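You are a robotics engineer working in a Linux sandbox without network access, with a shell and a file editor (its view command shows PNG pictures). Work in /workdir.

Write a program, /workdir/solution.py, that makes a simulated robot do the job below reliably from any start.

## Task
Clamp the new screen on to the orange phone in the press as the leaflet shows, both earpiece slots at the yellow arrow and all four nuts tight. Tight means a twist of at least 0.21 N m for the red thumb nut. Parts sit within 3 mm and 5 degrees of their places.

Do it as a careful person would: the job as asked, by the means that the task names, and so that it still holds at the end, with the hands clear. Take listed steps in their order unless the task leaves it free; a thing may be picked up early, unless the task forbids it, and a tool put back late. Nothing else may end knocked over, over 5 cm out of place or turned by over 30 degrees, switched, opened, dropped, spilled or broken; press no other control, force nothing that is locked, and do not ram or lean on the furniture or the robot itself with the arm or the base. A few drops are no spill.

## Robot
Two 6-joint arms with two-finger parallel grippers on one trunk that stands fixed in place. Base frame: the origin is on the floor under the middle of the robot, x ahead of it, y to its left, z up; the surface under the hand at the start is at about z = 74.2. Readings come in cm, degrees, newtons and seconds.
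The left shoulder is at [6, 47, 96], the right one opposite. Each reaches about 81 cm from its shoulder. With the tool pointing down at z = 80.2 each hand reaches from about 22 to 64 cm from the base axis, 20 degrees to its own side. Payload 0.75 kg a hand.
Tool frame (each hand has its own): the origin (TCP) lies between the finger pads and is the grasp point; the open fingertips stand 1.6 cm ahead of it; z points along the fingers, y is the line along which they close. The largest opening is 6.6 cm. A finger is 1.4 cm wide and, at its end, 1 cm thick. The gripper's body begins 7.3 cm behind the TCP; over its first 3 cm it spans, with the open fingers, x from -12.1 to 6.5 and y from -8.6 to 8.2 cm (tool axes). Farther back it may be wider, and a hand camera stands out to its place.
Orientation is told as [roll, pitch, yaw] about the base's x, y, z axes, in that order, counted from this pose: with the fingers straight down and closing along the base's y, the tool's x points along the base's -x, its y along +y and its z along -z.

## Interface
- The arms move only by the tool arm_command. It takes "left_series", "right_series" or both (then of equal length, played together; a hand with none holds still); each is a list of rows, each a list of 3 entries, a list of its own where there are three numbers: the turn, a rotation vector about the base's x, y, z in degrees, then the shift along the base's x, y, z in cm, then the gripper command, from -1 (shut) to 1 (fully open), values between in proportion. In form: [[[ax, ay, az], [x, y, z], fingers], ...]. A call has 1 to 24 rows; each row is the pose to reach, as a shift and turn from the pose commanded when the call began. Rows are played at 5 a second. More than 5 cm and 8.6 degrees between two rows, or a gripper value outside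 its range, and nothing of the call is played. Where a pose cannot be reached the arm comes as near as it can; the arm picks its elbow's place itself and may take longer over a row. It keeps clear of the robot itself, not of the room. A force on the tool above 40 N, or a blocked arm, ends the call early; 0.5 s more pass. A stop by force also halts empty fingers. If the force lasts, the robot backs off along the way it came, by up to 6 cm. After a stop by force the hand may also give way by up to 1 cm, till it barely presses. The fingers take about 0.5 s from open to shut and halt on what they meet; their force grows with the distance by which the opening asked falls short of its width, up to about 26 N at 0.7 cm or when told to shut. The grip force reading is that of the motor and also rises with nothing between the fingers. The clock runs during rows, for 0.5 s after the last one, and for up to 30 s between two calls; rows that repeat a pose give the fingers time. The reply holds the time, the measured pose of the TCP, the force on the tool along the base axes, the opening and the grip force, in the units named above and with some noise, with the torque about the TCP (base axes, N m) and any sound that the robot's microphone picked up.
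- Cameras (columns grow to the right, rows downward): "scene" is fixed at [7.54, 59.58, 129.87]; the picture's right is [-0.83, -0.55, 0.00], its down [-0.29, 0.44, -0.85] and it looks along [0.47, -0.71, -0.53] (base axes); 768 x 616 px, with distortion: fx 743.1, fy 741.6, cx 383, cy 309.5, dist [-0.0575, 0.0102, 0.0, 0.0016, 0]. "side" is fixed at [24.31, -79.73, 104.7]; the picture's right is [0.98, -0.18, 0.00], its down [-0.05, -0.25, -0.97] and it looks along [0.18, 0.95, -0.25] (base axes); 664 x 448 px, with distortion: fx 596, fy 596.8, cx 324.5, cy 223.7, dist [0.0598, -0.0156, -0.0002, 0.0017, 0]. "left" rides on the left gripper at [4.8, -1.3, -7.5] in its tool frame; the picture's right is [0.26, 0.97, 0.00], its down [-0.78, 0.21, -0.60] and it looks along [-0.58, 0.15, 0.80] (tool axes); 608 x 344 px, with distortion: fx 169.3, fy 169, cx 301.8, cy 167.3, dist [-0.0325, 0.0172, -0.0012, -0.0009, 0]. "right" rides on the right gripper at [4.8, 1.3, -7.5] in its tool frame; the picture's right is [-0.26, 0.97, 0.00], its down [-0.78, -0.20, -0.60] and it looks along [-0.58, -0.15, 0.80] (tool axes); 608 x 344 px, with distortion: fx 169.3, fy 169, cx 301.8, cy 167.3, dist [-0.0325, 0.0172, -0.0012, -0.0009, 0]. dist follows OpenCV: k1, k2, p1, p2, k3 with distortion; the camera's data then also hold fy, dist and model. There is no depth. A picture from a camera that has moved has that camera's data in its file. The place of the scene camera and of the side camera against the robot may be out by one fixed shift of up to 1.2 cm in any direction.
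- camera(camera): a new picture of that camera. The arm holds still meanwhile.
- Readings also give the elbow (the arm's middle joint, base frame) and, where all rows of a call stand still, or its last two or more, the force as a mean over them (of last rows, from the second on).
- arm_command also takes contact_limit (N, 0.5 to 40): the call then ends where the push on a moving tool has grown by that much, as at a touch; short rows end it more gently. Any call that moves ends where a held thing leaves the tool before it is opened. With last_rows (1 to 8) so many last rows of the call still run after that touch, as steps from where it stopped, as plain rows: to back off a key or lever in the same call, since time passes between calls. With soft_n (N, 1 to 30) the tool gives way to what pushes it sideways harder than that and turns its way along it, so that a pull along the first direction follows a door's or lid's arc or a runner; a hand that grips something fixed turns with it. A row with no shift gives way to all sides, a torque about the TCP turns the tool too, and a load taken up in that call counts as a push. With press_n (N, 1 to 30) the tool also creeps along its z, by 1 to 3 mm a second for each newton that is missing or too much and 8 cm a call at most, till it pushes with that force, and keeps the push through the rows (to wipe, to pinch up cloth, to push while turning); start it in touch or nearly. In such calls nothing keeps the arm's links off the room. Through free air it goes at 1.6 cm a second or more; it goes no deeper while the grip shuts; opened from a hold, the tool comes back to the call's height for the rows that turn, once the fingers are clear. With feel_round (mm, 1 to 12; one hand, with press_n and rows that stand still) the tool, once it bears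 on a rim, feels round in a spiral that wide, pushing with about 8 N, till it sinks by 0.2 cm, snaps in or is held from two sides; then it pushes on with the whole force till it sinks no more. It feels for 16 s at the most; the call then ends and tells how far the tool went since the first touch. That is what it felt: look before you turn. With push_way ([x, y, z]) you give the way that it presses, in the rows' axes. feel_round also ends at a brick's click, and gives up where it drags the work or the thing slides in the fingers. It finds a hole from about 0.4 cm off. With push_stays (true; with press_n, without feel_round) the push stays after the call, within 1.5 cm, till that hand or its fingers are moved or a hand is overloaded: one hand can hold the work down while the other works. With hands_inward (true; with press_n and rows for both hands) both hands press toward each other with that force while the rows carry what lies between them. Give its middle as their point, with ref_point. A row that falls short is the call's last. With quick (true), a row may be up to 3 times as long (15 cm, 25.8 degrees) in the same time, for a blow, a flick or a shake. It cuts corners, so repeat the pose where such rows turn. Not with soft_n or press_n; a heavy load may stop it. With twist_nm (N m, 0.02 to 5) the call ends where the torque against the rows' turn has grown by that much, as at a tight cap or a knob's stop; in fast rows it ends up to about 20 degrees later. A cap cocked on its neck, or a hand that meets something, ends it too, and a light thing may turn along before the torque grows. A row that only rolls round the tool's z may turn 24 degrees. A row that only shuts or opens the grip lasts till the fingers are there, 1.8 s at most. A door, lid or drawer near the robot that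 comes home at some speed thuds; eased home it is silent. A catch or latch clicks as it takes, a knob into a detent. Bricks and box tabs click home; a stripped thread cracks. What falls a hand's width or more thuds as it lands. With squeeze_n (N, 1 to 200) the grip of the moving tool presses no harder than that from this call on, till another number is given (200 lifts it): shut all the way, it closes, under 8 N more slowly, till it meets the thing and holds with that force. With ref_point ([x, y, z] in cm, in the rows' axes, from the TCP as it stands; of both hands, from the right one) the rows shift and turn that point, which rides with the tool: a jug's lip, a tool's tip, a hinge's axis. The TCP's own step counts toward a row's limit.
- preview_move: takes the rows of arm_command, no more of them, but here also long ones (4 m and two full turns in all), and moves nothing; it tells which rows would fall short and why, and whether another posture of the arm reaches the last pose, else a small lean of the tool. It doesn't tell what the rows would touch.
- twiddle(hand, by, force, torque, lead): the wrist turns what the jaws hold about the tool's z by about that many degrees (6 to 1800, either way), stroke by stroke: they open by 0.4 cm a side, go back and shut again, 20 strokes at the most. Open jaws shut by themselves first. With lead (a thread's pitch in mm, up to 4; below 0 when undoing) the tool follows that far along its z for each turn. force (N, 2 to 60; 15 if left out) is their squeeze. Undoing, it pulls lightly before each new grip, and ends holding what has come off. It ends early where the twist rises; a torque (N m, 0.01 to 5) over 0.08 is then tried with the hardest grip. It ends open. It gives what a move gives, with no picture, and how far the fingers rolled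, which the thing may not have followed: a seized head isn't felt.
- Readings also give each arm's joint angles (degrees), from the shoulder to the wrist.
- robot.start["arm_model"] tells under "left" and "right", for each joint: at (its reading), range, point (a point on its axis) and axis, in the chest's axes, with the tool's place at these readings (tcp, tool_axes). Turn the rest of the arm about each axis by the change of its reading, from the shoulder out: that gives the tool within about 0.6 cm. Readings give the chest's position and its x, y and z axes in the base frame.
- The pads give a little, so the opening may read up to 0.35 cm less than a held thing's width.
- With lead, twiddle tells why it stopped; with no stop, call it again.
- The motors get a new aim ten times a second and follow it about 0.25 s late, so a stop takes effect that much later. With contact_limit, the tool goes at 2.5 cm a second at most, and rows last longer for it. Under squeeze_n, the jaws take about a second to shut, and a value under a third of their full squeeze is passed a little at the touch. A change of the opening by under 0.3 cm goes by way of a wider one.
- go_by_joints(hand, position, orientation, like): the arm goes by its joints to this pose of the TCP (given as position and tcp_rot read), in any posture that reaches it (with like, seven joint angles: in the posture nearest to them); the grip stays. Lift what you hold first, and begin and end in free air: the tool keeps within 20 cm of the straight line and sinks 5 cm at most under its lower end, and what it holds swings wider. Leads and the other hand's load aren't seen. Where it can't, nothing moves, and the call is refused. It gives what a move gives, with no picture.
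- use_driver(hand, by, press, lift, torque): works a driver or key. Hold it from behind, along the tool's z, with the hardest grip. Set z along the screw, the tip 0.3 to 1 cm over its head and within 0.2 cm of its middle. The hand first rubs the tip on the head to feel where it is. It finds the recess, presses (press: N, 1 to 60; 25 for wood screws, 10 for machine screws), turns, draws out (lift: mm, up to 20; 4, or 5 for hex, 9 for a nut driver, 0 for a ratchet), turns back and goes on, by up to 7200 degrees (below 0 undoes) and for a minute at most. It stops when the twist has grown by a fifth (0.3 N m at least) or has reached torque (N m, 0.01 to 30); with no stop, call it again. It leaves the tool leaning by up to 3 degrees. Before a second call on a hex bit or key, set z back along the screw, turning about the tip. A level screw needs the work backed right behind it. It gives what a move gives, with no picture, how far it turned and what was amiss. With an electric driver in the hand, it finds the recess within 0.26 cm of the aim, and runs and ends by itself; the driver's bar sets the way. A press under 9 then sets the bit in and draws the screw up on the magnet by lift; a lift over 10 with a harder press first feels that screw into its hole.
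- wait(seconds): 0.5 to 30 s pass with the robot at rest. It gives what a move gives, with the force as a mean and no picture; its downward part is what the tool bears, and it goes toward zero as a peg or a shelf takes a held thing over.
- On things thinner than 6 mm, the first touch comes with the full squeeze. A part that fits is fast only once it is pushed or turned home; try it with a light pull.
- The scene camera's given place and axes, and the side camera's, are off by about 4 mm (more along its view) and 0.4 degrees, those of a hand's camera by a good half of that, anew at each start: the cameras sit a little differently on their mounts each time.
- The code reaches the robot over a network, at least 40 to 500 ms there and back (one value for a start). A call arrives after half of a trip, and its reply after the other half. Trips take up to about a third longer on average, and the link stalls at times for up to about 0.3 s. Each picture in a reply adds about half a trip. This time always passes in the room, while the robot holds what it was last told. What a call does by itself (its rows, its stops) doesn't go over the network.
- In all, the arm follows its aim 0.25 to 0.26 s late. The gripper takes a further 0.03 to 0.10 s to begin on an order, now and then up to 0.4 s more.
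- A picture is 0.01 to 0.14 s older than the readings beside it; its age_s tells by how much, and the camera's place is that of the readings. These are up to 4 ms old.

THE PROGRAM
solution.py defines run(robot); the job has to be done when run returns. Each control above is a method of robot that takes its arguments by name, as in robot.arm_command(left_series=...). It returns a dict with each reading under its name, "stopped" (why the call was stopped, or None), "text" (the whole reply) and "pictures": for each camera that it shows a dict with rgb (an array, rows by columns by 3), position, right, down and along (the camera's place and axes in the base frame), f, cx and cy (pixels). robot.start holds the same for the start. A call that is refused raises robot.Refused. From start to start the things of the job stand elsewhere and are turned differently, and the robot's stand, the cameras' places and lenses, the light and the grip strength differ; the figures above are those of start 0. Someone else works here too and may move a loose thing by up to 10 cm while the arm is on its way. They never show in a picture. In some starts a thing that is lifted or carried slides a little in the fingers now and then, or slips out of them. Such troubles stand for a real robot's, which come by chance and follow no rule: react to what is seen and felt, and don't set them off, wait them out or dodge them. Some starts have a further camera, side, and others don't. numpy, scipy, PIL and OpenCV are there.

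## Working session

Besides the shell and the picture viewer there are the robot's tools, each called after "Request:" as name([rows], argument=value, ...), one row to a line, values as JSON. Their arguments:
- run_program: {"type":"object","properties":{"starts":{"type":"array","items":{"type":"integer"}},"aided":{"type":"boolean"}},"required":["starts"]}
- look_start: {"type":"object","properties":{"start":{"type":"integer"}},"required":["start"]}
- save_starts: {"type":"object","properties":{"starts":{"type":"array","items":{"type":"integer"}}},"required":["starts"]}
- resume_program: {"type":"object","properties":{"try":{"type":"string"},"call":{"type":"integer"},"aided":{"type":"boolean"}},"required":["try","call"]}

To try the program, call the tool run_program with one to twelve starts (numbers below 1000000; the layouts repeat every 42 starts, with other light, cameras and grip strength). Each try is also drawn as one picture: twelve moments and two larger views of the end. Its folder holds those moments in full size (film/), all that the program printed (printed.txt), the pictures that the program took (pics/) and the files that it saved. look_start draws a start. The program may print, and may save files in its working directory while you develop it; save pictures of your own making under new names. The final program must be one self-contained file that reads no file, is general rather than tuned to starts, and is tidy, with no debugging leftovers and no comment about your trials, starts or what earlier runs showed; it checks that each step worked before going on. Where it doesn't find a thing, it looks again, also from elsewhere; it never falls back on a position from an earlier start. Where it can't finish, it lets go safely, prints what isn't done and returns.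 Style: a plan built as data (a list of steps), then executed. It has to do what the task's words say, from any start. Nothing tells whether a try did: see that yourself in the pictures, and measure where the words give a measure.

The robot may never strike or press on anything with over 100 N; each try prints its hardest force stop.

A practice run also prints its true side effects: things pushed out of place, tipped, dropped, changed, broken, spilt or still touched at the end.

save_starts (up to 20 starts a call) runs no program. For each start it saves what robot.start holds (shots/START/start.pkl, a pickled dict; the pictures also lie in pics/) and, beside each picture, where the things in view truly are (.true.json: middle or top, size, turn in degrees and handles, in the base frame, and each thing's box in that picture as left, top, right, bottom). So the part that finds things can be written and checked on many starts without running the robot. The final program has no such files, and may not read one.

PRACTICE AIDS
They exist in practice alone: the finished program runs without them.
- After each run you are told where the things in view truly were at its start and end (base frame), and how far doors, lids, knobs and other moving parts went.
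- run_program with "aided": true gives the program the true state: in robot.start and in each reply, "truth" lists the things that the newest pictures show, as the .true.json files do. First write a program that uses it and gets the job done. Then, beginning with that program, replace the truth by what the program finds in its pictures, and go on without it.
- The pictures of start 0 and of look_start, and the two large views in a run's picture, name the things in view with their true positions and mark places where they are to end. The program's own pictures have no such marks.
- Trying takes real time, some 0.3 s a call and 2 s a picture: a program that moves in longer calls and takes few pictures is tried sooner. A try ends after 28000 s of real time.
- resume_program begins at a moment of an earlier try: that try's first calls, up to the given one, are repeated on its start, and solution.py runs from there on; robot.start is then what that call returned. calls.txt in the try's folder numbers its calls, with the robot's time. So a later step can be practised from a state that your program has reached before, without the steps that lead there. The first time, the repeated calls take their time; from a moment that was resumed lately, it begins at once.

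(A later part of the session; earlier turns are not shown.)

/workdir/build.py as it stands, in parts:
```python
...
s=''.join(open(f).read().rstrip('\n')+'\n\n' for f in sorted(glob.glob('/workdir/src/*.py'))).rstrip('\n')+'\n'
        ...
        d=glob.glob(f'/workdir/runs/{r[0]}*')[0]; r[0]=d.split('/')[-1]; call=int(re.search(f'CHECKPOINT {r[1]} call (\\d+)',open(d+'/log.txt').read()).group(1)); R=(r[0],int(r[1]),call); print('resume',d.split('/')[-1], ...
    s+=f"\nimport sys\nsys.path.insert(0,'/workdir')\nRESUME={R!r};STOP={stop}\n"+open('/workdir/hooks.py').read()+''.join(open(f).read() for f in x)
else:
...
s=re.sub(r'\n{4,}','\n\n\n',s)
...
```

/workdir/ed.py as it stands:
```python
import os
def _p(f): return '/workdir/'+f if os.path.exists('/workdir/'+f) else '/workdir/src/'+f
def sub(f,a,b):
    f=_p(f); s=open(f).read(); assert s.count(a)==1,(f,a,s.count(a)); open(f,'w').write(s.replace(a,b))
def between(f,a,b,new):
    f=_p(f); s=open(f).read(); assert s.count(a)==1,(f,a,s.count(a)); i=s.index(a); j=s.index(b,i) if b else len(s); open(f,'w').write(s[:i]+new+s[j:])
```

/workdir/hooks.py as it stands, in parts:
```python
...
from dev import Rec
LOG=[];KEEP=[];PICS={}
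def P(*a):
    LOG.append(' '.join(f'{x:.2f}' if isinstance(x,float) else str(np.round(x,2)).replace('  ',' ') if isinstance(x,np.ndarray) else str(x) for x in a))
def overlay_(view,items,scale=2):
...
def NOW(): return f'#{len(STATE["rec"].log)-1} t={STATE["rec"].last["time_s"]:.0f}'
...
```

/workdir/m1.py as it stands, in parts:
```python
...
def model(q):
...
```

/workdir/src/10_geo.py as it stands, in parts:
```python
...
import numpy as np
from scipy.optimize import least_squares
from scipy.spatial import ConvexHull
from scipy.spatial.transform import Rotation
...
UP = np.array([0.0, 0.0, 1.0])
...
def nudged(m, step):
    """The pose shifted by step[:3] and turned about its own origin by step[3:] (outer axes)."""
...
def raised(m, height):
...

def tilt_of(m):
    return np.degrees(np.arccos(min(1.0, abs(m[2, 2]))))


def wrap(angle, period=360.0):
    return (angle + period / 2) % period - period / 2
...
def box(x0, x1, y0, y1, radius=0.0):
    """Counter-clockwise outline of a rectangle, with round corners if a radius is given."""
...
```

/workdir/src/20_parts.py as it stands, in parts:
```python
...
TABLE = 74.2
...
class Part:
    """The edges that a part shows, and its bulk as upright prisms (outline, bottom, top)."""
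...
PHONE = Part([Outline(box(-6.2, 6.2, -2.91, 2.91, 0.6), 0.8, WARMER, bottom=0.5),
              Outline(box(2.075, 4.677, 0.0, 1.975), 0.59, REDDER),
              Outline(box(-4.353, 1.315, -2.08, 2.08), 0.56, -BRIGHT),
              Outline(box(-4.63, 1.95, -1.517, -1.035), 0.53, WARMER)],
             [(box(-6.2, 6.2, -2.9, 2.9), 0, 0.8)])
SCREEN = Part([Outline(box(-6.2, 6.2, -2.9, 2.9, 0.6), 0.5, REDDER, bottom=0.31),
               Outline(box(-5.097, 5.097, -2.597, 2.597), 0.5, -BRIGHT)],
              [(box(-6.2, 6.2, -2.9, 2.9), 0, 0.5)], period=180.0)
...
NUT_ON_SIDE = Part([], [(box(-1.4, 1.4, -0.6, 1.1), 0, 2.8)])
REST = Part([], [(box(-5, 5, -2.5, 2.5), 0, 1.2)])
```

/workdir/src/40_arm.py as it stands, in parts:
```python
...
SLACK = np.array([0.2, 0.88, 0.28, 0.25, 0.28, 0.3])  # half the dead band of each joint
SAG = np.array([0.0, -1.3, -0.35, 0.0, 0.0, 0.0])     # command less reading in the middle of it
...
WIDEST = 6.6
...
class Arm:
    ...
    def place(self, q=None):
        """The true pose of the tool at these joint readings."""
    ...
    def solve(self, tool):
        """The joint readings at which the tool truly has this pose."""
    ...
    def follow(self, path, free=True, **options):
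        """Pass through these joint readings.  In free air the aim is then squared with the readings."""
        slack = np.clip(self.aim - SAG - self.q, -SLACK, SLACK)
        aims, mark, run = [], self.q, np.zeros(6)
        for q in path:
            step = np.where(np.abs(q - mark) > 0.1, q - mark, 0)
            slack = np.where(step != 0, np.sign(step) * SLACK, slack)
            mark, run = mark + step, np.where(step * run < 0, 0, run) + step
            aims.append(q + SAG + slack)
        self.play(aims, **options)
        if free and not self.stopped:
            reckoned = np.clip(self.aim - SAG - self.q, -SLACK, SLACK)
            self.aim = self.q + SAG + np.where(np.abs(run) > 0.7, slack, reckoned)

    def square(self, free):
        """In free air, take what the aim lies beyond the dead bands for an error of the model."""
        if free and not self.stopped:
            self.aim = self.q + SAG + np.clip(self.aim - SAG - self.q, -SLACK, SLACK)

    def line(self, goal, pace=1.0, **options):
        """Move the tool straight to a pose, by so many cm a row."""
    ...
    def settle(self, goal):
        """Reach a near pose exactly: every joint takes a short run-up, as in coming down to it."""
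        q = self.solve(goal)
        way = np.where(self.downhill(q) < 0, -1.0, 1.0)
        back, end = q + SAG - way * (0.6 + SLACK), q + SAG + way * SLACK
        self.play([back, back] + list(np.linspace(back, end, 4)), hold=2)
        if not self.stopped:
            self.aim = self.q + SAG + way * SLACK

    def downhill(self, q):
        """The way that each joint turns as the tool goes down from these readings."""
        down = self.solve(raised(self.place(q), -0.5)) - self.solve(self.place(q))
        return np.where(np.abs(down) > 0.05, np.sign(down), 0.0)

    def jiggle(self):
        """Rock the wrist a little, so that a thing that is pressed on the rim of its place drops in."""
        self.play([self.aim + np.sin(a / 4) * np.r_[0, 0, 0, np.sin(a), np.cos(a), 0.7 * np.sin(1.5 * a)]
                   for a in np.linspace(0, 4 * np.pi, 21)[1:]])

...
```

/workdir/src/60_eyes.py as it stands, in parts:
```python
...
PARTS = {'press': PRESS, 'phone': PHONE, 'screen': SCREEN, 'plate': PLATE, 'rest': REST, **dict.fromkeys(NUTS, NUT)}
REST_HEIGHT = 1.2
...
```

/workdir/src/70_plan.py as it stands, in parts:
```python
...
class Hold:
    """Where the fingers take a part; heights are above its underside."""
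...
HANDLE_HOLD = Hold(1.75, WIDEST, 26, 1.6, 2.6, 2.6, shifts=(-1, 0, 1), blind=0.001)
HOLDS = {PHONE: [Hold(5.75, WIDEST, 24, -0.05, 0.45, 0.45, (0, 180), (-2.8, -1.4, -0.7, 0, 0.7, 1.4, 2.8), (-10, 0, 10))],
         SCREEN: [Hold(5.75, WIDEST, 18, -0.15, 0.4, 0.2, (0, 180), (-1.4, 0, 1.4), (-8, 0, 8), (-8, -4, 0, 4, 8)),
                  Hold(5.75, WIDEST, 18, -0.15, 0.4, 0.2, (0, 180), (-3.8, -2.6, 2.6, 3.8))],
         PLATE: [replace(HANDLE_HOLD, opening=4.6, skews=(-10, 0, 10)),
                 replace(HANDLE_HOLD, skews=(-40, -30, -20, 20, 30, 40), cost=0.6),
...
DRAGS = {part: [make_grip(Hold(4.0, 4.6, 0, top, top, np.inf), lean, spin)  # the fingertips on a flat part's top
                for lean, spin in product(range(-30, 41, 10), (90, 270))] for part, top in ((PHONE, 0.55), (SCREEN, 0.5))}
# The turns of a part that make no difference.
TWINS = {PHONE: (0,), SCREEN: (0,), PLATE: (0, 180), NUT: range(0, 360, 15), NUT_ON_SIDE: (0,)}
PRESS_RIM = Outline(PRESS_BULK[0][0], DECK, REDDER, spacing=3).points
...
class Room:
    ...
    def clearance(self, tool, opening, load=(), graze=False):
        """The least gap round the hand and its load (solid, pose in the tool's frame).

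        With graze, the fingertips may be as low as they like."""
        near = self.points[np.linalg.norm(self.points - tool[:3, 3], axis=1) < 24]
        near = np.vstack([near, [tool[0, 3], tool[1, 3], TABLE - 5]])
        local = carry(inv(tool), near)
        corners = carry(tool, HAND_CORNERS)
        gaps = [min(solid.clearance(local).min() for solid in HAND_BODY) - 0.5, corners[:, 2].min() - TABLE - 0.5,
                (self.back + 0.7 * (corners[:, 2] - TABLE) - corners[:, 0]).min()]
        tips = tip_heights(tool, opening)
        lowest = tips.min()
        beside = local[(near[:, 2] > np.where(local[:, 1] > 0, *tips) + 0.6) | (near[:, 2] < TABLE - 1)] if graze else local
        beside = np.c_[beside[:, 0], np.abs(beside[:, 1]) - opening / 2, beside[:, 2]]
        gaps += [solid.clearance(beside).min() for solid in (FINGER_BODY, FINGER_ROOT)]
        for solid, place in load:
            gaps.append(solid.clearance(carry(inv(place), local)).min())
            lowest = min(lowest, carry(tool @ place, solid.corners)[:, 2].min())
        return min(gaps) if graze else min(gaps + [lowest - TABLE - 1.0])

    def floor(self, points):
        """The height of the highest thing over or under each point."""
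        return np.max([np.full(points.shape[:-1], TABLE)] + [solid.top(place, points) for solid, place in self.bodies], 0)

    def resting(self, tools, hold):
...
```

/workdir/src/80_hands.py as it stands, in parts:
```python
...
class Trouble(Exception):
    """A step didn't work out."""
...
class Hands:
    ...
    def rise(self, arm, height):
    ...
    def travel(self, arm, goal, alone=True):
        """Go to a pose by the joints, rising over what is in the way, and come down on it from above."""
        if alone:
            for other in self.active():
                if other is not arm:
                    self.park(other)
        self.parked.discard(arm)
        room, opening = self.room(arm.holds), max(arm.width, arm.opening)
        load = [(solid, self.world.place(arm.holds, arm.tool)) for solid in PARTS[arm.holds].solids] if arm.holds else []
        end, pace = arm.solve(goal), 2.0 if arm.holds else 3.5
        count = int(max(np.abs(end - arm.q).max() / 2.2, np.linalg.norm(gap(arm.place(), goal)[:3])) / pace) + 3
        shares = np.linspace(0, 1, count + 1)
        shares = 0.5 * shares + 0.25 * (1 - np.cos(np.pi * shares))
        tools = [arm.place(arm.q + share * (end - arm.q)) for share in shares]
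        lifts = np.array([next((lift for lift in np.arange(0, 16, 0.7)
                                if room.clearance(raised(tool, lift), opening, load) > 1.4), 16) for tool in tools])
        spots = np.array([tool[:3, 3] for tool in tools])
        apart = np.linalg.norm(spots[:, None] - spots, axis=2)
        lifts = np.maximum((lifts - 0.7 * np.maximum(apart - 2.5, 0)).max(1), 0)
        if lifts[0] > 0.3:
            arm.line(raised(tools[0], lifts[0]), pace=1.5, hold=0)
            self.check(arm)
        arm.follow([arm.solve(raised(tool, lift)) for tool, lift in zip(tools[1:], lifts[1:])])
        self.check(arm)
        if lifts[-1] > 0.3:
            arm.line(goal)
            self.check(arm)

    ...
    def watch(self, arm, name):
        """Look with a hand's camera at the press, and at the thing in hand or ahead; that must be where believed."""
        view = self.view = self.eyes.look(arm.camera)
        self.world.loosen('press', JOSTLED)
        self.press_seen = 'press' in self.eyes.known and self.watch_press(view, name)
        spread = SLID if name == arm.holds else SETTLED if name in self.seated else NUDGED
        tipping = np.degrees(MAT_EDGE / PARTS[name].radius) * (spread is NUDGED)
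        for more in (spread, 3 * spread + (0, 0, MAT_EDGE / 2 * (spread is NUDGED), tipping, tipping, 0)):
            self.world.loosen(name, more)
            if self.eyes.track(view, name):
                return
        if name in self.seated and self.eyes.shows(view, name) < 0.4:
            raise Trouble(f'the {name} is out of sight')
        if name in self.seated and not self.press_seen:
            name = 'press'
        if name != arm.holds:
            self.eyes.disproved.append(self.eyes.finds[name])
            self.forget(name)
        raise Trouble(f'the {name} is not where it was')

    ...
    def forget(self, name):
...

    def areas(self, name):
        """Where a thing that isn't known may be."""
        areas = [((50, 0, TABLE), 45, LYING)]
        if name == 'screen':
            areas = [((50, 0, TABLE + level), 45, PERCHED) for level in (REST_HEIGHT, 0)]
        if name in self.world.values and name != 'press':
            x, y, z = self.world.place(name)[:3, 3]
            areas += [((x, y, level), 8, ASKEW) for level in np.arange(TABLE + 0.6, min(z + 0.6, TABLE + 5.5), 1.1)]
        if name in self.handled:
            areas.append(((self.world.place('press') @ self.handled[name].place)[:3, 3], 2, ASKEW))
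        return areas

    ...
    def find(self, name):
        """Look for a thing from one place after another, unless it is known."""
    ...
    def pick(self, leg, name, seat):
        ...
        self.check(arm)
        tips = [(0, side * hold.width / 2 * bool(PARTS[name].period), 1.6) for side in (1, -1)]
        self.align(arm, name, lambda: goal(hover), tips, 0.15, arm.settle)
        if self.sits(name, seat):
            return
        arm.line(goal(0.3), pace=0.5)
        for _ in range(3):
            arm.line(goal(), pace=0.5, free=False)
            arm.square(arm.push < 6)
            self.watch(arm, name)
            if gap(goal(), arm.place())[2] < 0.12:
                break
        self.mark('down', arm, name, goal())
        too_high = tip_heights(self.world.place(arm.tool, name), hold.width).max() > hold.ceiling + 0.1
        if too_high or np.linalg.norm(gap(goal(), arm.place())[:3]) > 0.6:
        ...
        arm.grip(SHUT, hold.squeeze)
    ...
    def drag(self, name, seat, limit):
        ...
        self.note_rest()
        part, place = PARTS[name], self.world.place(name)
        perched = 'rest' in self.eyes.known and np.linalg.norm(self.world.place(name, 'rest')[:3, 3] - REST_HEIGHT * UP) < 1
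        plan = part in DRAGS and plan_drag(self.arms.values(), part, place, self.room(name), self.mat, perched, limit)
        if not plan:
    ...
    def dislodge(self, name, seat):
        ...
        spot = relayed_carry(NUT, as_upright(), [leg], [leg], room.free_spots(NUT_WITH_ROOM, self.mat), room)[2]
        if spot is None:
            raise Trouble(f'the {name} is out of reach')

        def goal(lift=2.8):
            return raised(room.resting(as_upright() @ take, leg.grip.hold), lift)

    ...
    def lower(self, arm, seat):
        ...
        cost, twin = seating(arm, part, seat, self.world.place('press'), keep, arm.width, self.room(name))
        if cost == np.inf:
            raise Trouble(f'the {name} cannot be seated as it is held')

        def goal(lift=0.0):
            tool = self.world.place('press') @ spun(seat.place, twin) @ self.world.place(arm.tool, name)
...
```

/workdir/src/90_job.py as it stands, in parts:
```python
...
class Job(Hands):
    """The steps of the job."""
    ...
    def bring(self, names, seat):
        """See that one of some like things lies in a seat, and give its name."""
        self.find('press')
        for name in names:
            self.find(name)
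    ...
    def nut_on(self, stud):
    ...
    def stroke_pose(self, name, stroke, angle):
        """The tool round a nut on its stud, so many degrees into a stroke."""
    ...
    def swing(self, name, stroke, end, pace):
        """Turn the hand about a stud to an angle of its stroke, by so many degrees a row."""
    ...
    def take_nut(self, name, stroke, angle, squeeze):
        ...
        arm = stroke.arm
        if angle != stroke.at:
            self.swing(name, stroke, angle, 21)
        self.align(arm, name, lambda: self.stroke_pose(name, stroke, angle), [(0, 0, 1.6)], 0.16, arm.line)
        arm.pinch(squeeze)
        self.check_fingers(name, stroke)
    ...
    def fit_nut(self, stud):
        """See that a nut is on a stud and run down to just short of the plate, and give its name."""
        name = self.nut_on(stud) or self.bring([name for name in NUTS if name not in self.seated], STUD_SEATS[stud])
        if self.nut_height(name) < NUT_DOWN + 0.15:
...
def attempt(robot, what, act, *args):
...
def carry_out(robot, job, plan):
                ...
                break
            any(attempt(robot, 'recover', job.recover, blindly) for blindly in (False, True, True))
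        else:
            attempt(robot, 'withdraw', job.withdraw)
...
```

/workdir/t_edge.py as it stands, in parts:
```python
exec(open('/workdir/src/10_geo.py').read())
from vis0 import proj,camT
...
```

```bash
cd /workdir; cat > e.py <<'E'
from ed import *
sub('10_geo.py','from scipy.optimize import least_squares\n','')
sub('10_geo.py','''def tilt_of(m):
    return np.degrees(np.arccos(min(1.0, abs(m[2, 2]))))


''','')
sub('hooks.py','LOG=[];KEEP=[];PICS={}\n','LOG=[];KEEP=[];PICS={}\ndef tilt_of(m): return np.degrees(np.arccos(min(1.0,abs(m[2,2]))))\n')
sub('70_plan.py','''HOLDS = {PHONE: [Hold(5.75, WIDEST, 24, -0.05, 0.45, 0.45, (0, 180), (-2.8, -1.4, -0.7, 0, 0.7, 1.4, 2.8), (-10, 0, 10))],
         SCREEN: [Hold(5.75, WIDEST, 18, -0.15, 0.4, 0.2, (0, 180), (-1.4, 0, 1.4), (-8, 0, 8), (-8, -4, 0, 4, 8)),
                  Hold(5.75, WIDEST, 18, -0.15, 0.4, 0.2, (0, 180), (-3.8, -2.6, 2.6, 3.8))],
''','''PHONE_HOLD = Hold(5.75, WIDEST, 24, -0.05, 0.45, 0.45, spins=(0, 180))
SCREEN_HOLD = Hold(5.75, WIDEST, 18, -0.15, 0.4, 0.2, spins=(0, 180))
HOLDS = {PHONE: [replace(PHONE_HOLD, shifts=(-2.8, -1.4, -0.7, 0, 0.7, 1.4, 2.8), skews=(-10, 0, 10))],
         SCREEN: [replace(SCREEN_HOLD, shifts=(-1.4, 0, 1.4), skews=(-8, 0, 8), cants=(-8, -4, 0, 4, 8)),
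                  replace(SCREEN_HOLD, shifts=(-3.8, -2.6, 2.6, 3.8))],
''')
sub('70_plan.py','''                for lean, spin in product(range(-30, 41, 10), (90, 270))] for part, top in ((PHONE, 0.55), (SCREEN, 0.5))}
''','''                for lean, spin in product(range(-30, 41, 10), (90, 270))]
         for part, top in ((PHONE, 0.55), (SCREEN, 0.5))}
''')
sub('70_plan.py','''        beside = local[(near[:, 2] > np.where(local[:, 1] > 0, *tips) + 0.6) | (near[:, 2] < TABLE - 1)] if graze else local
''','''        standing = (near[:, 2] > np.where(local[:, 1] > 0, *tips) + 0.6) | (near[:, 2] < TABLE - 1)
        beside = local[standing] if graze else local
''')
sub('70_plan.py','''        return np.max([np.full(points.shape[:-1], TABLE)] + [solid.top(place, points) for solid, place in self.bodies], 0)
''','''        tops = [solid.top(place, points) for solid, place in self.bodies]
        return np.max([np.full(points.shape[:-1], TABLE), *tops], 0)
''')
sub('80_hands.py','''        load = [(solid, self.world.place(arm.holds, arm.tool)) for solid in PARTS[arm.holds].solids] if arm.holds else []
''','''        solids = PARTS[arm.holds].solids if arm.holds else []
        load = [(solid, self.world.place(arm.holds, arm.tool)) for solid in solids]
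''')
sub('80_hands.py','''        perched = 'rest' in self.eyes.known and np.linalg.norm(self.world.place(name, 'rest')[:3, 3] - REST_HEIGHT * UP) < 1
''','''        perched = ('rest' in self.eyes.known
                   and np.linalg.norm(self.world.place(name, 'rest')[:3, 3] - REST_HEIGHT * UP) < 1)
''')
# doubt
sub('80_hands.py','''            self.eyes.disproved.append(self.eyes.finds[name])
            self.forget(name)
''','''            self.doubt(name)
''')
sub('80_hands.py','''    def areas(self, name):
''','''    def doubt(self, name):
        """Forget a thing, and don't believe the camera that found it there a second time."""
        self.eyes.disproved.append(self.eyes.finds[name])
        self.forget(name)

    def areas(self, name):
''')
sub('80_hands.py','''        if spot is None:
            raise Trouble(f'the {name} is out of reach')

''','''        if spot is None:
            self.doubt(name)
            raise Trouble(f'the {name} is out of reach')

''')
sub('90_job.py','''            if cost == np.inf:
                raise Trouble(f'the {name} is out of reach')
''','''            if cost == np.inf:
                self.doubt(name)
                raise Trouble(f'the {name} is out of reach')
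''')
sub('90_job.py','''            any(attempt(robot, 'recover', job.recover, blindly) for blindly in (False, True, True))
''','''            for blindly in (False, True, True):
                if attempt(robot, 'recover', job.recover, blindly):
                    break
''')
sub('40_arm.py','''        q = self.solve(goal)
        way = np.where(self.downhill(q) < 0, -1.0, 1.0)
''','''        q = self.solve(goal)
        way = np.where(self.solve(raised(goal, -0.5)) - q < -0.05, -1.0, 1.0)
''')
between('40_arm.py','    def downhill(self, q):','    def jiggle','')
sub('40_arm.py','''        if free and not self.stopped:
            reckoned = np.clip(self.aim - SAG - self.q, -SLACK, SLACK)
            self.aim = self.q + SAG + np.where(np.abs(run) > 0.7, slack, reckoned)

    def square(self, free):
        """In free air, take what the aim lies beyond the dead bands for an error of the model."""
        if free and not self.stopped:
            self.aim = self.q + SAG + np.clip(self.aim - SAG - self.q, -SLACK, SLACK)
''','''        if free and not self.stopped:
            self.square()
            self.aim = np.where(np.abs(run) > 0.7, self.q + SAG + slack, self.aim)

    def square(self):
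        """In free air, take what the aim lies beyond the dead bands for an error of the model."""
        self.aim = self.q + SAG + np.clip(self.aim - SAG - self.q, -SLACK, SLACK)
''')
sub('80_hands.py','''            arm.square(arm.push < 6)
''','''            if arm.push < 6 and not arm.stopped:
                arm.square()
''')
sub('20_parts.py','REST = Part([], [(box(-5, 5, -2.5, 2.5), 0, 1.2)])\n','REST = Part([], [(box(-5, 5, -2.5, 2.5), 0, 1.2)])\n')
E
python e.py; awk 'length>120{print FILENAME": "FNR": "length}' src/*.py; python build.py dev x_check.py
```

```text
(no output)
```

Request:
run_program(starts=[17,18,19,20,22,24], aided=true)

```text
start 17: the program ran to its end; ended at 1547 s after 886 calls; force stops 0; side effects: none; picture: runs/037_start17/film.png
truly, at the start (base frame, cm): screen press middle [43.4, 3.6, 76.5], turned -93.0 degrees; orange phone middle [41.6, 24.5, 74.6], turned -123.0 degrees; new phone screen middle [58.6, 25.5, 75.6], turned 102.0 degrees; clear press plate middle [57.3, 2.7, 76.0], turned -93.0 degrees; red thumb nut middle [43.2, -13.9, 75.0], turned -25.0 degrees; red thumb nut middle [36.9, -26.2, 74.8], turned -112.0 degrees; red thumb nut middle [49.2, -9.7, 75.0], turned 24.0 degrees; red thumb nut middle [52.6, -17.9, 75.0], turned -25.0 degrees; screen rest middle [58.6, 25.5, 74.8], turned -78.0 degrees; new port board middle [39.0, 47.0, 75.6], turned 0.0 degrees
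truly, at the end (base frame, cm): screen press middle [42.1, 3.7, 76.5], turned -89.0 degrees; orange phone middle [42.1, 3.7, 76.4], turned -89.0 degrees; new phone screen middle [42.2, 3.6, 76.8], turned -89.0 degrees; clear press plate middle [42.1, 3.8, 78.8], turned -89.0 degrees; red thumb nut middle [37.6, 8.6, 78.9], turned 78.0 degrees; red thumb nut middle [46.6, -1.3, 78.9], turned 38.0 degrees; red thumb nut middle [46.4, 8.7, 78.9], turned 154.0 degrees; red thumb nut middle [37.8, -1.4, 78.9], turned -118.0 degrees; new port board middle [39.0, 47.0, 75.6], turned 0.0 degrees; yellow cloth middle [33.2, -49.7, 75.8]; board rest middle [39.0, 47.0, 74.8], turned -90.0 degrees; yellow scrap tray middle [55.5, 47.0, 75.1], turned -90.0 degrees; blue tray middle [55.5, -50.5, 75.5], turned -90.0 degrees; screen rest middle [58.6, 25.5, 74.8], turned -78.0 degrees; burnt port board middle [58.0, 60.0, 74.4], turned -10.0 degrees
the screen cannot be seated as it is held
Done.

start 18: the program ran to its end; ended at 1141 s after 701 calls; force stops 0; side effects: none; picture: runs/037_start18/film.png
truly, at the start (base frame, cm): screen press middle [40.3, 0.9, 76.5], turned -83.0 degrees; orange phone middle [38.4, 18.9, 74.6], turned 14.0 degrees; new phone screen middle [51.2, 24.0, 75.6], turned 104.0 degrees; clear press plate middle [56.1, 5.5, 76.0], turned -95.0 degrees; red thumb nut middle [42.1, -15.1, 75.0], turned 7.0 degrees; red thumb nut middle [42.5, -21.2, 75.0], turned -32.0 degrees; red thumb nut middle [50.4, -20.7, 75.0], turned 155.0 degrees; red thumb nut middle [36.2, -16.3, 75.0], turned -156.0 degrees; screen rest middle [51.2, 24.0, 74.8], turned -76.0 degrees; new port board middle [39.0, 47.0, 75.6], turned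 0.0 degrees; board rest middle [39.0, 47.0, 74.8], turned -90.0 degrees; yellow cloth middle [33.2, -49.7, 75.8]
truly, at the end (base frame, cm): screen press middle [39.0, 0.6, 76.5], turned -85.0 degrees; orange phone middle [39.0, 0.6, 76.4], turned -86.0 degrees; new phone screen middle [39.0, 0.6, 76.8], turned -86.0 degrees; clear press plate middle [38.9, 0.6, 78.8], turned -85.0 degrees; red thumb nut middle [43.0, 5.9, 78.9], turned -166.0 degrees; red thumb nut middle [43.8, -4.1, 78.9], turned 81.0 degrees; red thumb nut middle [35.0, -4.8, 78.9], turned -165.0 degrees; red thumb nut middle [34.2, 5.2, 78.9], turned 33.0 degrees; yellow cloth middle [33.2, -49.7, 75.8]; new port board middle [39.0, 47.0, 75.6], turned 0.0 degrees; board rest middle [39.0, 47.0, 74.8], turned -90.0 degrees; yellow scrap tray middle [55.5, 47.0, 75.1], turned -90.0 degrees; screen rest middle [51.2, 24.0, 74.8], turned -76.0 degrees; blue tray middle [55.5, -50.5, 75.5], turned -90.0 degrees; burnt port board middle [58.0, 60.0, 74.4], turned -10.0 degrees
Done.

start 19: the program ran to its end; ended at 1303 s after 814 calls; force stops 0; side effects: none; picture: runs/037_start19/film.png
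truly, at the start (base frame, cm): screen press middle [39.7, 10.9, 76.5], turned -88.0 degrees; orange phone middle [41.4, 29.8, 74.6], turned -147.0 degrees; new phone screen middle [56.4, 29.0, 75.6], turned 66.0 degrees; clear press plate middle [56.0, 12.3, 76.0], turned -88.0 degrees; red thumb nut middle [44.0, -3.3, 75.0], turned 1.0 degrees; red thumb nut middle [52.9, -7.4, 75.0], turned 179.0 degrees; red thumb nut middle [43.7, -13.6, 75.0], turned 71.0 degrees; red thumb nut middle [38.0, -19.4, 74.8], turned -16.0 degrees; screen rest middle [56.4, 29.0, 74.8], turned -114.0 degrees; yellow cloth middle [33.2, -39.7, 75.8]
truly, at the end (base frame, cm): screen press middle [39.5, 11.1, 76.5], turned -90.0 degrees; orange phone middle [39.5, 11.0, 76.4], turned -90.0 degrees; new phone screen middle [39.4, 11.0, 76.8], turned -90.0 degrees; clear press plate middle [39.5, 11.0, 78.8], turned -90.0 degrees; red thumb nut middle [43.9, 6.1, 78.9], turned -15.0 degrees; red thumb nut middle [35.1, 6.0, 78.9], turned 163.0 degrees; red thumb nut middle [43.8, 16.1, 78.9], turned -27.0 degrees; red thumb nut middle [35.0, 16.0, 78.9], turned -117.0 degrees; yellow cloth middle [33.2, -39.7, 75.8]; new port board middle [39.0, 57.0, 75.6], turned 0.0 degrees; board rest middle [39.0, 57.0, 74.8], turned -90.0 degrees; blue tray middle [55.5, -40.5, 75.5], turned -90.0 degrees; screen rest middle [56.4, 29.0, 74.8], turned -114.0 degrees; yellow scrap tray middle [55.5, 57.0, 75.1], turned -90.0 degrees
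the screen hangs too low in the fingers
the screen hangs too low in the fingers
the left arm was stopped: stopped in row 6 (left hand): the 
the right arm was stopped: stopped in row 3 (right hand): th
Done.

start 20: the program ran to its end; ended at 1347 s after 822 calls; force stops 0; side effects: none; picture: runs/037_start20/film.png
truly, at the start (base frame, cm): screen press middle [41.1, -2.8, 76.5], turned -99.0 degrees; orange phone middle [39.6, 19.3, 74.6], turned -30.0 degrees; new phone screen middle [54.4, 22.9, 75.6], turned 84.0 degrees; clear press plate middle [56.6, -8.3, 76.0], turned -91.0 degrees; red thumb nut middle [40.6, -16.3, 75.0], turned 160.0 degrees; red thumb nut middle [40.8, -24.1, 75.0], turned -8.0 degrees; red thumb nut middle [55.9, -20.6, 75.0], turned 94.0 degrees; red thumb nut middle [49.7, -30.3, 75.0], turned -165.0 degrees; screen rest middle [54.4, 22.9, 74.8], turned -96.0 degrees; yellow cloth middle [33.2, -54.7, 75.8]
truly, at the end (base frame, cm): screen press middle [40.7, -2.5, 76.5], turned -96.0 degrees; orange phone middle [40.8, -2.5, 76.4], turned -96.0 degrees; new phone screen middle [40.8, -2.6, 76.8], turned -96.0 degrees; clear press plate middle [40.7, -2.5, 78.8], turned -95.0 degrees; red thumb nut middle [44.6, -7.9, 78.9], turned -150.0 degrees; red thumb nut middle [36.9, 3.0, 78.9], turned -144.0 degrees; red thumb nut middle [35.8, -7.0, 78.9], turned -42.0 degrees; red thumb nut middle [45.6, 2.0, 78.9], turned -55.0 degrees; new port board middle [39.0, 42.0, 75.6], turned 0.0 degrees; board rest middle [39.0, 42.0, 74.8], turned -90.0 degrees; yellow cloth middle [33.2, -54.7, 75.8]; yellow scrap tray middle [55.5, 42.0, 75.1], turned -90.0 degrees; screen rest middle [54.4,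 22.9, 74.8], turned -96.0 degrees; blue tray middle [55.5, -55.5, 75.5], turned -90.0 degrees; burnt port board middle [58.0, 55.0, 74.4], turned -10.0 degrees
the right arm was stopped: stopped in row 1 (right hand): th
the fingers did not get round the nut 3
Done.

start 22: the program ran to its end; ended at 1522 s after 910 calls; force stops 0; side effects: none; picture: runs/037_start22/film.png
truly, at the start (base frame, cm): screen press middle [41.3, 5.8, 76.5], turned -79.0 degrees; orange phone middle [42.0, 34.8, 74.6], turned 143.0 degrees; new phone screen middle [56.9, 22.1, 75.6], turned 105.0 degrees; clear press plate middle [56.5, 1.9, 76.0], turned -90.0 degrees; red thumb nut middle [36.5, -8.8, 75.0], turned -153.0 degrees; red thumb nut middle [34.3, -18.3, 75.0], turned -173.0 degrees; red thumb nut middle [45.7, -10.5, 75.0], turned 138.0 degrees; red thumb nut middle [53.5, -19.1, 75.0], turned 176.0 degrees; screen rest middle [56.9, 22.1, 74.8], turned -75.0 degrees; new port board middle [39.0, 47.0, 75.6], turned 0.0 degrees
truly, at the end (base frame, cm): screen press middle [41.3, 5.7, 76.5], turned -79.0 degrees; orange phone middle [41.3, 5.7, 76.4], turned -79.0 degrees; new phone screen middle [41.3, 5.7, 76.8], turned -79.0 degrees; clear press plate middle [41.4, 5.7, 78.8], turned -79.0 degrees; red thumb nut middle [36.0, 9.8, 78.9], turned 82.0 degrees; red thumb nut middle [46.6, 1.7, 78.9], turned -71.0 degrees; red thumb nut middle [44.6, 11.5, 78.9], turned -141.0 degrees; red thumb nut middle [37.9, 0.0, 78.9], turned 143.0 degrees; yellow cloth middle [33.2, -49.7, 75.8]; new port board middle [39.0, 47.0, 75.6], turned 0.0 degrees; board rest middle [39.0, 47.0, 74.8], turned -90.0 degrees; yellow scrap tray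 middle [55.5, 47.0, 75.1], turned -90.0 degrees; blue tray middle [55.5, -50.5, 75.5], turned -90.0 degrees; screen rest middle [56.9, 22.1, 74.8], turned -75.0 degrees; burnt port board middle [58.0, 60.0, 74.4], turned -10.0 degrees
the left arm was stopped: stopped in row 20 (left hand): the
the left arm was stopped: stopped in row 3 (left hand): the 
Done.

start 24: the program ran to its end; ended at 923 s after 466 calls; force stops 0; side effects: none; picture: runs/037_start24/film.png
truly, at the start (base frame, cm): screen press middle [44.9, 4.2, 76.5], turned -84.0 degrees; orange phone middle [50.7, 28.7, 74.6], turned -78.0 degrees; new phone screen middle [62.9, 26.0, 75.6], turned 103.0 degrees; clear press plate middle [59.4, 2.2, 76.0], turned -90.0 degrees; red thumb nut middle [48.7, -17.0, 75.0], turned 3.0 degrees; red thumb nut middle [47.6, -23.0, 75.0], turned 94.0 degrees; red thumb nut middle [55.9, -11.4, 75.0], turned 94.0 degrees; red thumb nut middle [55.7, -19.9, 75.0], turned 14.0 degrees; screen rest middle [62.9, 26.0, 74.8], turned -77.0 degrees; new port board middle [44.0, 47.0, 75.6], turned 0.0 degrees
truly, at the end (base frame, cm): screen press middle [46.4, 2.5, 76.5], turned -99.0 degrees; orange phone middle [46.4, 2.5, 76.4], turned -98.0 degrees; new phone screen middle [46.4, 2.4, 76.8], turned -98.0 degrees; clear press plate middle [46.4, 2.4, 78.9], turned -99.0 degrees; red thumb nut middle [42.7, 8.1, 79.1], turned -3.0 degrees; red thumb nut middle [50.0, -3.1, 79.1], turned 104.0 degrees; red thumb nut middle [55.9, -11.4, 75.0], turned 94.0 degrees; red thumb nut middle [51.5, 6.8, 79.4], turned -66.0 degrees; yellow cloth middle [38.2, -49.7, 75.8]; new port board middle [44.0, 47.0, 75.6], turned 0.0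 degrees; board rest middle [44.0, 47.0, 74.8], turned -90.0 degrees; yellow scrap tray middle [60.5, 47.0, 75.1], turned -90.0 degrees; blue tray middle [60.5, -50.5, 75.5], turned -90.0 degrees; screen rest middle [62.9, 26.0, 74.8], turned -77.0 degrees
the fingers did not get round the screen
the fingers are not on the nut 1
the press is not where it was
the press is not where it was
the press is not where it was
the press is not where it was
the press is not where it was
the press is not where it was
the press is not where it was
Not done: screw a nut on to stud 3; screw a nut on to stud 4; level the plate; tighten the nuts crosswise
```

```bash
cd /workdir; for s in 17 18 19 20 22 24; do echo == $s; W=190 ./sm 037_start$s NOTHING; done; grep -n 'STEP screw a nut on to stud 3' -A200 runs/037_start24/log.txt | cut -c1-170 | head -90
```

```text
== 17
#0 0s #16 40s #42 82s #89 166s #113 204s #219 415s #293 564s #386 747s #451 880s #505 971s  fails 6
#56 t=110 TROUBLE lay the screen on the phone : the screen cannot be seated as it is held
CHECK 3 lean 0 0.49:2 0.56:5
CHECK 2 lean 0 0.45:1 0.36:1 0.33:1 0.15:2 0.19:6
CHECK 1 lean 0 0.19:0 0.12:0 0.18:0 0.46:0 0.59:2
CHECK 0 lean -15 0.48:0 0.50:1 0.46:1 0.41:1 0.38:1 0.33:2 0.26:2 0.17:2 0.12:2 0.02:2 0.16:2 0.33:2
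== 18
#0 0s #16 38s #40 74s #67 118s #91 151s #162 280s #228 401s #295 529s #359 642s #407 720s  fails 3
CHECK 3 lean 0 0.54:0 0.53:3 0.59:7
CHECK 2 lean 0 0.54:1 0.53:2 0.56:2
CHECK 1 lean 0 0.37:0 0.55:2 0.55:6
CHECK 0 lean 0 0.28:0 0.16:0 0.13:0 0.02:0 0.27:0 0.50:1 0.72:1
== 19
#0 0s #16 43s #42 86s #100 179s #125 216s #195 350s #263 481s #352 644s #439 811s #493 898s  fails 5
#60 t=118 TROUBLE lay the screen on the phone : the screen hangs too low in the fingers
#66 t=132 TROUBLE recover : the screen hangs too low in the fingers
#68 t=135 TROUBLE recover : the left arm was stopped: stopped in row 6 (left hand): the held thing left the tool; the commanded pose is now the measured one
#368 t=674 TROUBLE screw a nut on to stud 4 : the right arm was stopped: stopped in row 3 (right hand): the held thing left the tool; the commanded pose is now the measured one
CHECK 3 lean 0 0.14:0 0.11:0 0.13:0 0.33:0 0.61:1
CHECK 2 lean 0 0.62:0
CHECK 1 lean 0 0.37:1 0.33:1 0.24:1 0.22:1 0.16:1 0.11:1 0.09:1 0.27:1 0.51:2 0.58:5
CHECK 0 lean 0 0.19:0 0.11:0 -0.01:0 -0.09:0 0.13:0 0.53:0 0.60:2
== 20
#0 0s #16 41s #40 73s #70 124s #100 175s #194 355s #273 490s #381 698s #456 837s #502 904s  fails 1
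#113 t=197 TROUBLE screw a nut on to stud 1 : the right arm was stopped: stopped in row 1 (right hand): the held thing left the tool; the commanded pose is now the measured one
#202 t=364 TROUBLE screw a nut on to stud 2 : the fingers did not get round the nut 3
CHECK 3 lean 0 0.08:0 0.17:0 -0.01:0 0.26:0 0.41:0 0.68:3
CHECK 2 lean -10 0.07:0 -0.02:0 0.32:0 0.45:0 0.51:1 0.56:1
CHECK 1 lean 0 0.17:0 0.44:0 0.55:2 0.57:5
CHECK 0 lean 0 0.30:0 0.19:0 0.17:0 0.10:0 -0.02:0 0.13:0 0.37:0 0.62:2
== 22
#0 0s #16 42s #65 128s #91 171s #148 278s #279 539s #349 668s #448 852s #511 963s #562 1043s  fails 4
#31 t=70 TROUBLE lay the phone in the press : the left arm was stopped: stopped in row 20 (left hand): the held thing left the tool; the commanded pose is now the measured one
#106 t=195 TROUBLE lay the plate on the screen : the left arm was stopped: stopped in row 3 (left hand): the held thing left the tool; the commanded pose is now the measured one
CHECK 3 lean 0 0.15:0 0.09:0 0.30:0 0.52:1 0.63:4
CHECK 2 lean 0 0.28:0 0.35:0 0.23:0 0.13:0 0.34:0 0.56:0
CHECK 1 lean 0 0.03:0 0.01:0 0.40:0 0.58:2
CHECK 0 lean -15 0.26:0 0.16:0 0.26:0 0.40:1 0.55:1 0.56:1
== 24
#0 0s #16 44s #45 99s #112 221s #138 262s #281 559s #346 697s  fails 18
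#57 t=122 TROUBLE lay the screen on the phone : the fingers did not get round the screen
#420 t=855 TROUBLE screw a nut on to stud 3 : the fingers are not on the nut 1
#426 t=863 TROUBLE screw a nut on to stud 3 : the press is not where it was
#432 t=872 TROUBLE screw a nut on to stud 3 : the press is not where it was
#438 t=880 TROUBLE screw a nut on to stud 3 : the press is not where it was
#444 t=888 TROUBLE screw a nut on to stud 3 : the press is not where it was
#450 t=896 TROUBLE screw a nut on to stud 3 : the press is not where it was
#456 t=904 TROUBLE screw a nut on to stud 3 : the press is not where it was
#462 t=912 TROUBLE screw a nut on to stud 3 : the press is not where it was
263:CHECKPOINT 6 call 346 STEP screw a nut on to stud 3 t=697
264-#346 t=697 route nut 1 [ 55.88 -19.74 74.2 ] yaw -1 cost 3.84 relay right lean 5 skew [0. 0. 0.] w 2.65
265-   v86 right press ok 0.86 49/367 0.09 lead 21.20
266-   v86 right nut 1 ok 0.87 44/50 0.16
267-   v86 right nut 3 ok 0.86 41/50 0.07
268-   v87 right nut 1 ok 1.00 50/50 0.04
269-   v88 right nut 1 ok 0.98 49/50 0.04
270-#356 t=719 down nut 1 miss [ 0.01 -0.02 0.09 -0.03 -0.27 0.34] w 4.42 Fz 4.20 tips [0.5 0.48] z -0.00 tilt 0.0
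271-   v89 right nut 1 ok 1.00 38/50 0.06
272-#359 t=724 lifted nut 1 miss [-0.  -0.08 -0.08 0.27 -0.71 0.28] w 2.72 Fz -7.50 tips [0.32 0.3 ] z 1.70 tilt 1.2
273-   v90 right nut 4 ok 0.76 26/58 0.15
274-   v90 right press ok 0.73 113/383 0.07 lead 21.20
275-   v90 right nut 1 ok 0.94 35/50 0.02
276-   v91 right nut 4 ok 0.75 34/57 0.03
277-   v91 right press ok 0.70 110/383 0.02 lead 21.20
278-   v91 right nut 1 ok 0.94 47/50 0.11
279-#369 t=748 aside nut 1 miss [0. 0. 0. 0. 0. 0.] w 3.71 Fz -6.40 tips [3.76 3.64] z -0.01 tilt 0.0
280-#369 t=748 route nut 1 [ 40.11 -10.28 74.19] yaw 150 cost 1.74  left lean 30 skew [0. 0. 0.] w 2.65
281-   v92 left nut 1 ok 1.00 44/44 0.21
282-   v93 left nut 1 ok 0.94 47/50 0.06
283-   v94 left nut 1 ok 1.00 44/44 0.02
284-   v95 left nut 1 ok 0.98 43/44 0.01
285-#382 t=776 down nut 1 miss [ 0.05 0.06 -0.06 -0.01 0.02 0.11] w 4.40 Fz -9.00 tips [0.34 0.34] z 0.00 tilt 0.0
286-   v96 left press ok 0.86 44/384 0.22 lead 21.20
287-   v96 left nut 1 ok 1.00 32/44 0.08
288-#385 t=780 lifted nut 1 miss [-0.07 0.12 -0.07 0.34 0.05 0.04] w 2.60 Fz -7.80 tips [0.32 0.33] z 1.71 tilt 0.6
289-   v97 left plate ok 1.00 78/78 0.18
290-   v97 left nut 4 ok 0.77 18/50 0.17
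291-   v97 left nut 2 ok 0.78 21/50 0.07
292-   v97 left press ok 0.85 130/382 0.08 lead 21.46
293-   v97 left nut 1 ok 0.79 26/44 0.12
294-   v98 left plate ok 1.00 78/78 0.04
295-   v98 left nut 2 ok 0.76 20/50 0.06
296-   v98 left press ok 0.80 99/387 0.03 lead 21.71
297-   v98 left nut 1 ok 0.83 27/44 0.05
298-  align [0.01 0.01 0.01] looks 1 moves 3
299-#396 t=810 hover nut 1 miss [ 0.01 0.01 0.51 -0.07 -0.21 0.31] w 2.60 Fz 5.00 tips [0.49 0.49] in press [ -5.06  4.48  5.09  0.14  0.32 -179.69]
300-   v99 left plate ok 1.00 78/78 0.01
301-   v99 left nut 2 ok 0.78 23/50 0.04
302-   v99 left press ok 0.79 89/388 0.02 lead 21.71
303-   v99 left nut 1 ok 0.79 25/44 0.04
304-#398 t=811 seated nut 1 miss [-0.06 0.02 -0.21 0.4  0.08 -0.07] w 2.55 Fz 3.70 tips [0.47 0.47] in press [ -5.09  4.39  4.37  0.64  0.07 179.93]
305-   v100 left plate ok 1.00 78/78 0.02
306-   v100 left press ok 0.89 158/388 0.03 lead 21.96
307-   v100 left nut 1 ok 0.87 37/44 0.12
308-#401 t=815 left nut 1 miss [0. 0. 0. 0. 0. 0.] w 3.56 Fz -6.70 tips [3.87 3.83] in press [ -5.08  4.4  4.26  1.05 -0.12 179.88]
309-#401 t=815 stroke left lean 0 sweep 335.00
310-   v101 left plate ok 1.00 68/78 0.05
311-   v101 left press ok 0.91 160/391 0.03 lead 22.24
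312-   v101 left nut 1 ok 0.85 42/50 0.17
313-   v102 left plate ok 1.00 64/78 0.04
314-   v102 left press ok 0.73 87/390 0.03 lead 22.24
315-   v102 left nut 1 ok 0.89 44/50 0.02
316-#412 t=836   twist nut 1 335 z 4.36 Mz 0.05 w 2.60 F [-1. 1. 5.] P [44.67 4.43] -84.2 
317-   v103 left plate ok 1.00 57/78 0.03
318-   v103 left press ok 0.89 87/389 0.03 lead 22.53
319-   v103 left nut 1 ok 0.89 44/50 0.03
320-#418 t=850   twist nut 1 335 z 4.26 Mz 0.03 w 2.51 F [-6. 4. 9.] P [44.66 4.43] -84.3 
321-#420 t=855 TROUBLE screw a nut on to stud 3 : the fingers are not on the nut 1
322-#422 t=858 stroke left lean 0 sweep 335.00
323-   v104 left plate FAIL 0.00 0/78 0.00
324-   v104 left press FAIL 0.14 25/395 0.00
325-   v104 REGAIN False 0.66 182/461 [0. 0. 0.]
326-   v104 left nut 1 FAIL 0.00 0/50 0.00
327-   v104 left nut 1 FAIL 0.00 0/50 0.00
328-#426 t=863 TROUBLE screw a nut on to stud 3 : the press is not where it was
329-#428 t=867 stroke left lean 0 sweep 335.00
330-   v105 left nut 1 FAIL 0.02 1/50 0.00
331-   v105 left nut 1 FAIL 0.02 1/50 0.00
332-#432 t=872 TROUBLE screw a nut on to stud 3 : the press is not where it was
333-#434 t=875 stroke left lean 0 sweep 335.00
334-   v106 left nut 1 FAIL 0.02 1/50 0.00
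335-   v106 left nut 1 FAIL 0.02 1/50 0.00
336-#438 t=880 TROUBLE screw a nut on to stud 3 : the press is not where it was
337-#440 t=883 stroke left lean 0 sweep 335.00
338-   v107 left nut 1 FAIL 0.00 0/50 0.00
339-   v107 left nut 1 FAIL 0.00 0/50 0.00
340-#444 t=888 TROUBLE screw a nut on to stud 3 : the press is not where it was
341-#446 t=892 stroke left lean 0 sweep 335.00
342-   v108 left nut 1 FAIL 0.03 2/50 0.00
343-   v108 left nut 1 FAIL 0.03 2/50 0.00
344-#450 t=896 TROUBLE screw a nut on to stud 3 : the press is not where it was
345-#452 t=900 stroke left lean 0 sweep 335.00
346-   v109 left nut 1 FAIL 0.03 2/50 0.00
347-   v109 left nut 1 FAIL 0.03 2/50 0.00
348-#456 t=904 TROUBLE screw a nut on to stud 3 : the press is not where it was
349-#458 t=908 stroke left lean 0 sweep 335.00
350-   v110 left nut 1 FAIL 0.00 0/50 0.00
351-   v110 left nut 1 FAIL 0.00 0/50 0.00
352-#462 t=912 TROUBLE screw a nut on to stud 3 : the press is not where it was
```

```bash
cd /workdir; cat calls.py; python calls.py 037_start24 408 423 | cut -c1-220; ls runs/037_start24 | grep '_10[2-5]'; ls runs/037_start24/pics | tail -12 | tr '\n' ' '
```

```text
import pickle,sys,glob,numpy as np
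np.set_printoptions(suppress=True,linewidth=220,precision=2)
L=pickle.load(open(glob.glob(f'/workdir/runs/{sys.argv[1]}*/log.pkl')[0],'rb'))
for i in range(int(sys.argv[2]),min(len(L),int(sys.argv[3]))):
    n,k,o=L[i]
    if n=='camera': continue
    h='left' if 'left_series' in k or k.get('hand')=='left' else 'right'
    rows=k.get(h+'_series',[[0,0,0]])
    print(i,h[0],len(rows),np.array(rows[-1][1]),np.array(rows[-1][0]),'->',o[h+'_position'],np.delete(o[h+'_joint angles'],2),np.round(o[h+'_contact_force']),o[h+'_moment'][2],o[h+'_width'],o.get('stopped') or '')
409 l 2 [ 0.19 -0.12  0.14] [-0.01  0.01  0.64] -> [48.27, 9.71, 80.9] [ 40.9  52.   55.2   1.6  71.6 166.8] [-3.  2.  2.] 0.0 4.19 
410 l 4 [ 0.13 -0.12  0.73] [-0.7  -0.56 -0.19] -> [48.35, 9.75, 80.9] [ 40.7  52.   55.2   1.8  71.5 166.7] [ 6. -5.  1.] 0.04 2.72 
411 l 1 [-0.03  0.02 -1.02] [0.24 0.28 0.02] -> [48.35, 9.74, 80.88] [ 40.7  52.   55.2   1.8  71.4 166.7] [-13.  12.   8.] 0.02 2.73 
412 l 22 [-0. -0. -0.] [-0.38  1.19 24.97] -> [48.45, 9.54, 80.53] [  40.9   52.7   54.7    1.8   71.2 -167.9] [-1.  1.  5.] 0.05 2.6 
413 l 1 [0. 0. 0.] [0. 0. 0.] -> [48.5, 9.5, 80.51] [  40.8   52.7   54.7    1.8   70.9 -167.9] [-1. -0.  3.] 0.03 4.17 
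414 l 17 [0. 0. 0.] [  0.38  -1.19 -24.97] -> [48.55, 9.59, 80.33] [ 40.8  53.1  54.3   1.7  71.3 166.7] [ 3. -4.  2.] -0.01 4.17 
416 l 4 [ 0.27 -0.1   0.43] [-0.54 -0.38  0.  ] -> [48.49, 9.5, 80.28] [ 40.8  53.1  54.4   1.9  71.1 166.5] [ 2. -2. -1.] -0.02 2.73 
417 l 1 [-0.13  0.12 -1.24] [0.59 0.69 0.01] -> [48.51, 9.49, 80.25] [ 40.7  53.1  54.4   2.   71.  166.5] [-14.  11.   7.] -0.04 2.74 
418 l 22 [-0. -0.  0.] [-0.24  1.16 24.97] -> [48.41, 9.55, 79.9] [  40.8   53.9   53.5    1.9   72.1 -168.2] [-6.  4.  9.] 0.03 2.51 
419 l 1 [0. 0. 0.] [0. 0. 0.] -> [48.54, 9.49, 79.78] [  40.7   54.1   53.4    1.9   71.6 -168.3] [-7.  6.  4.] 0.03 4.25 
420 l 17 [ 0.  0. -0.] [  0.24  -1.16 -24.97] -> [49.17, 11.34, 79.07] [ 39.1  54.3  54.4   1.4  72.1 163.5] [-15.  18.   4.] -0.49 4.23 
421 l 1 [0. 0. 0.] [0. 0. 0.] -> [49.17, 11.33, 79.07] [ 39.1  54.3  54.3   1.4  72.1 163.5] [-15.  16.   5.] -0.44 4.26 
422 l 5 [0.78 1.24 3.5 ] [ 0.3   0.14 -1.58] -> [49.21, 11.39, 81.22] [ 38.9  53.   52.7   1.8  75.5 163.9] [ 6. -5. -6.] -0.03 4.26 
fail_104_nut1.jpg
fail_104_plate.jpg
fail_104_press.jpg
fail_105_nut1.jpg
482_left.json 482_left.png 488_left.json 488_left.png 494_left.json 494_left.png 501_left.json 501_left.png 507_left.json 507_left.png 513_left.json 513_left.png 
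```

```bash
cd /workdir; cat > e.py <<'E'
from ed import *
sub('90_job.py','''        if angle != stroke.at:
            self.swing(name, stroke, angle, 21)
''','''        if angle != stroke.at:
            arm.line(self.stroke_pose(name, stroke, stroke.at), hold=0)  # it may have sunk or strayed on the nut
            self.swing(name, stroke, angle, 21)
''')
sub('90_job.py','''        name = self.nut_on(stud) or self.bring(''','''        self.find('press')
        name = self.nut_on(stud) or self.bring(''')
E
python e.py; cat > x_shove.py <<'E'
_leave=Job.leave_nut
CNT=[0]
def leave_nut(s,name,stroke):
    a=_leave(s,name,stroke); CNT[0]+=1
    if CNT[0] in (2,9):
        s.rise(stroke.arm,3); k=1 if CNT[0]==2 else -1
        s.world.values['press']=nudged(s.world.values['press'],np.array([1.8*k,-1.9,0,0,0,15*k])); P(NOW(),'SHOVE'); raise Trouble('shove')
    return a
Job.leave_nut=leave_nut
E
python build.py dev 037_start24 6 stop=8 x_shove.py
```

```text
resume 037_start24 346
```

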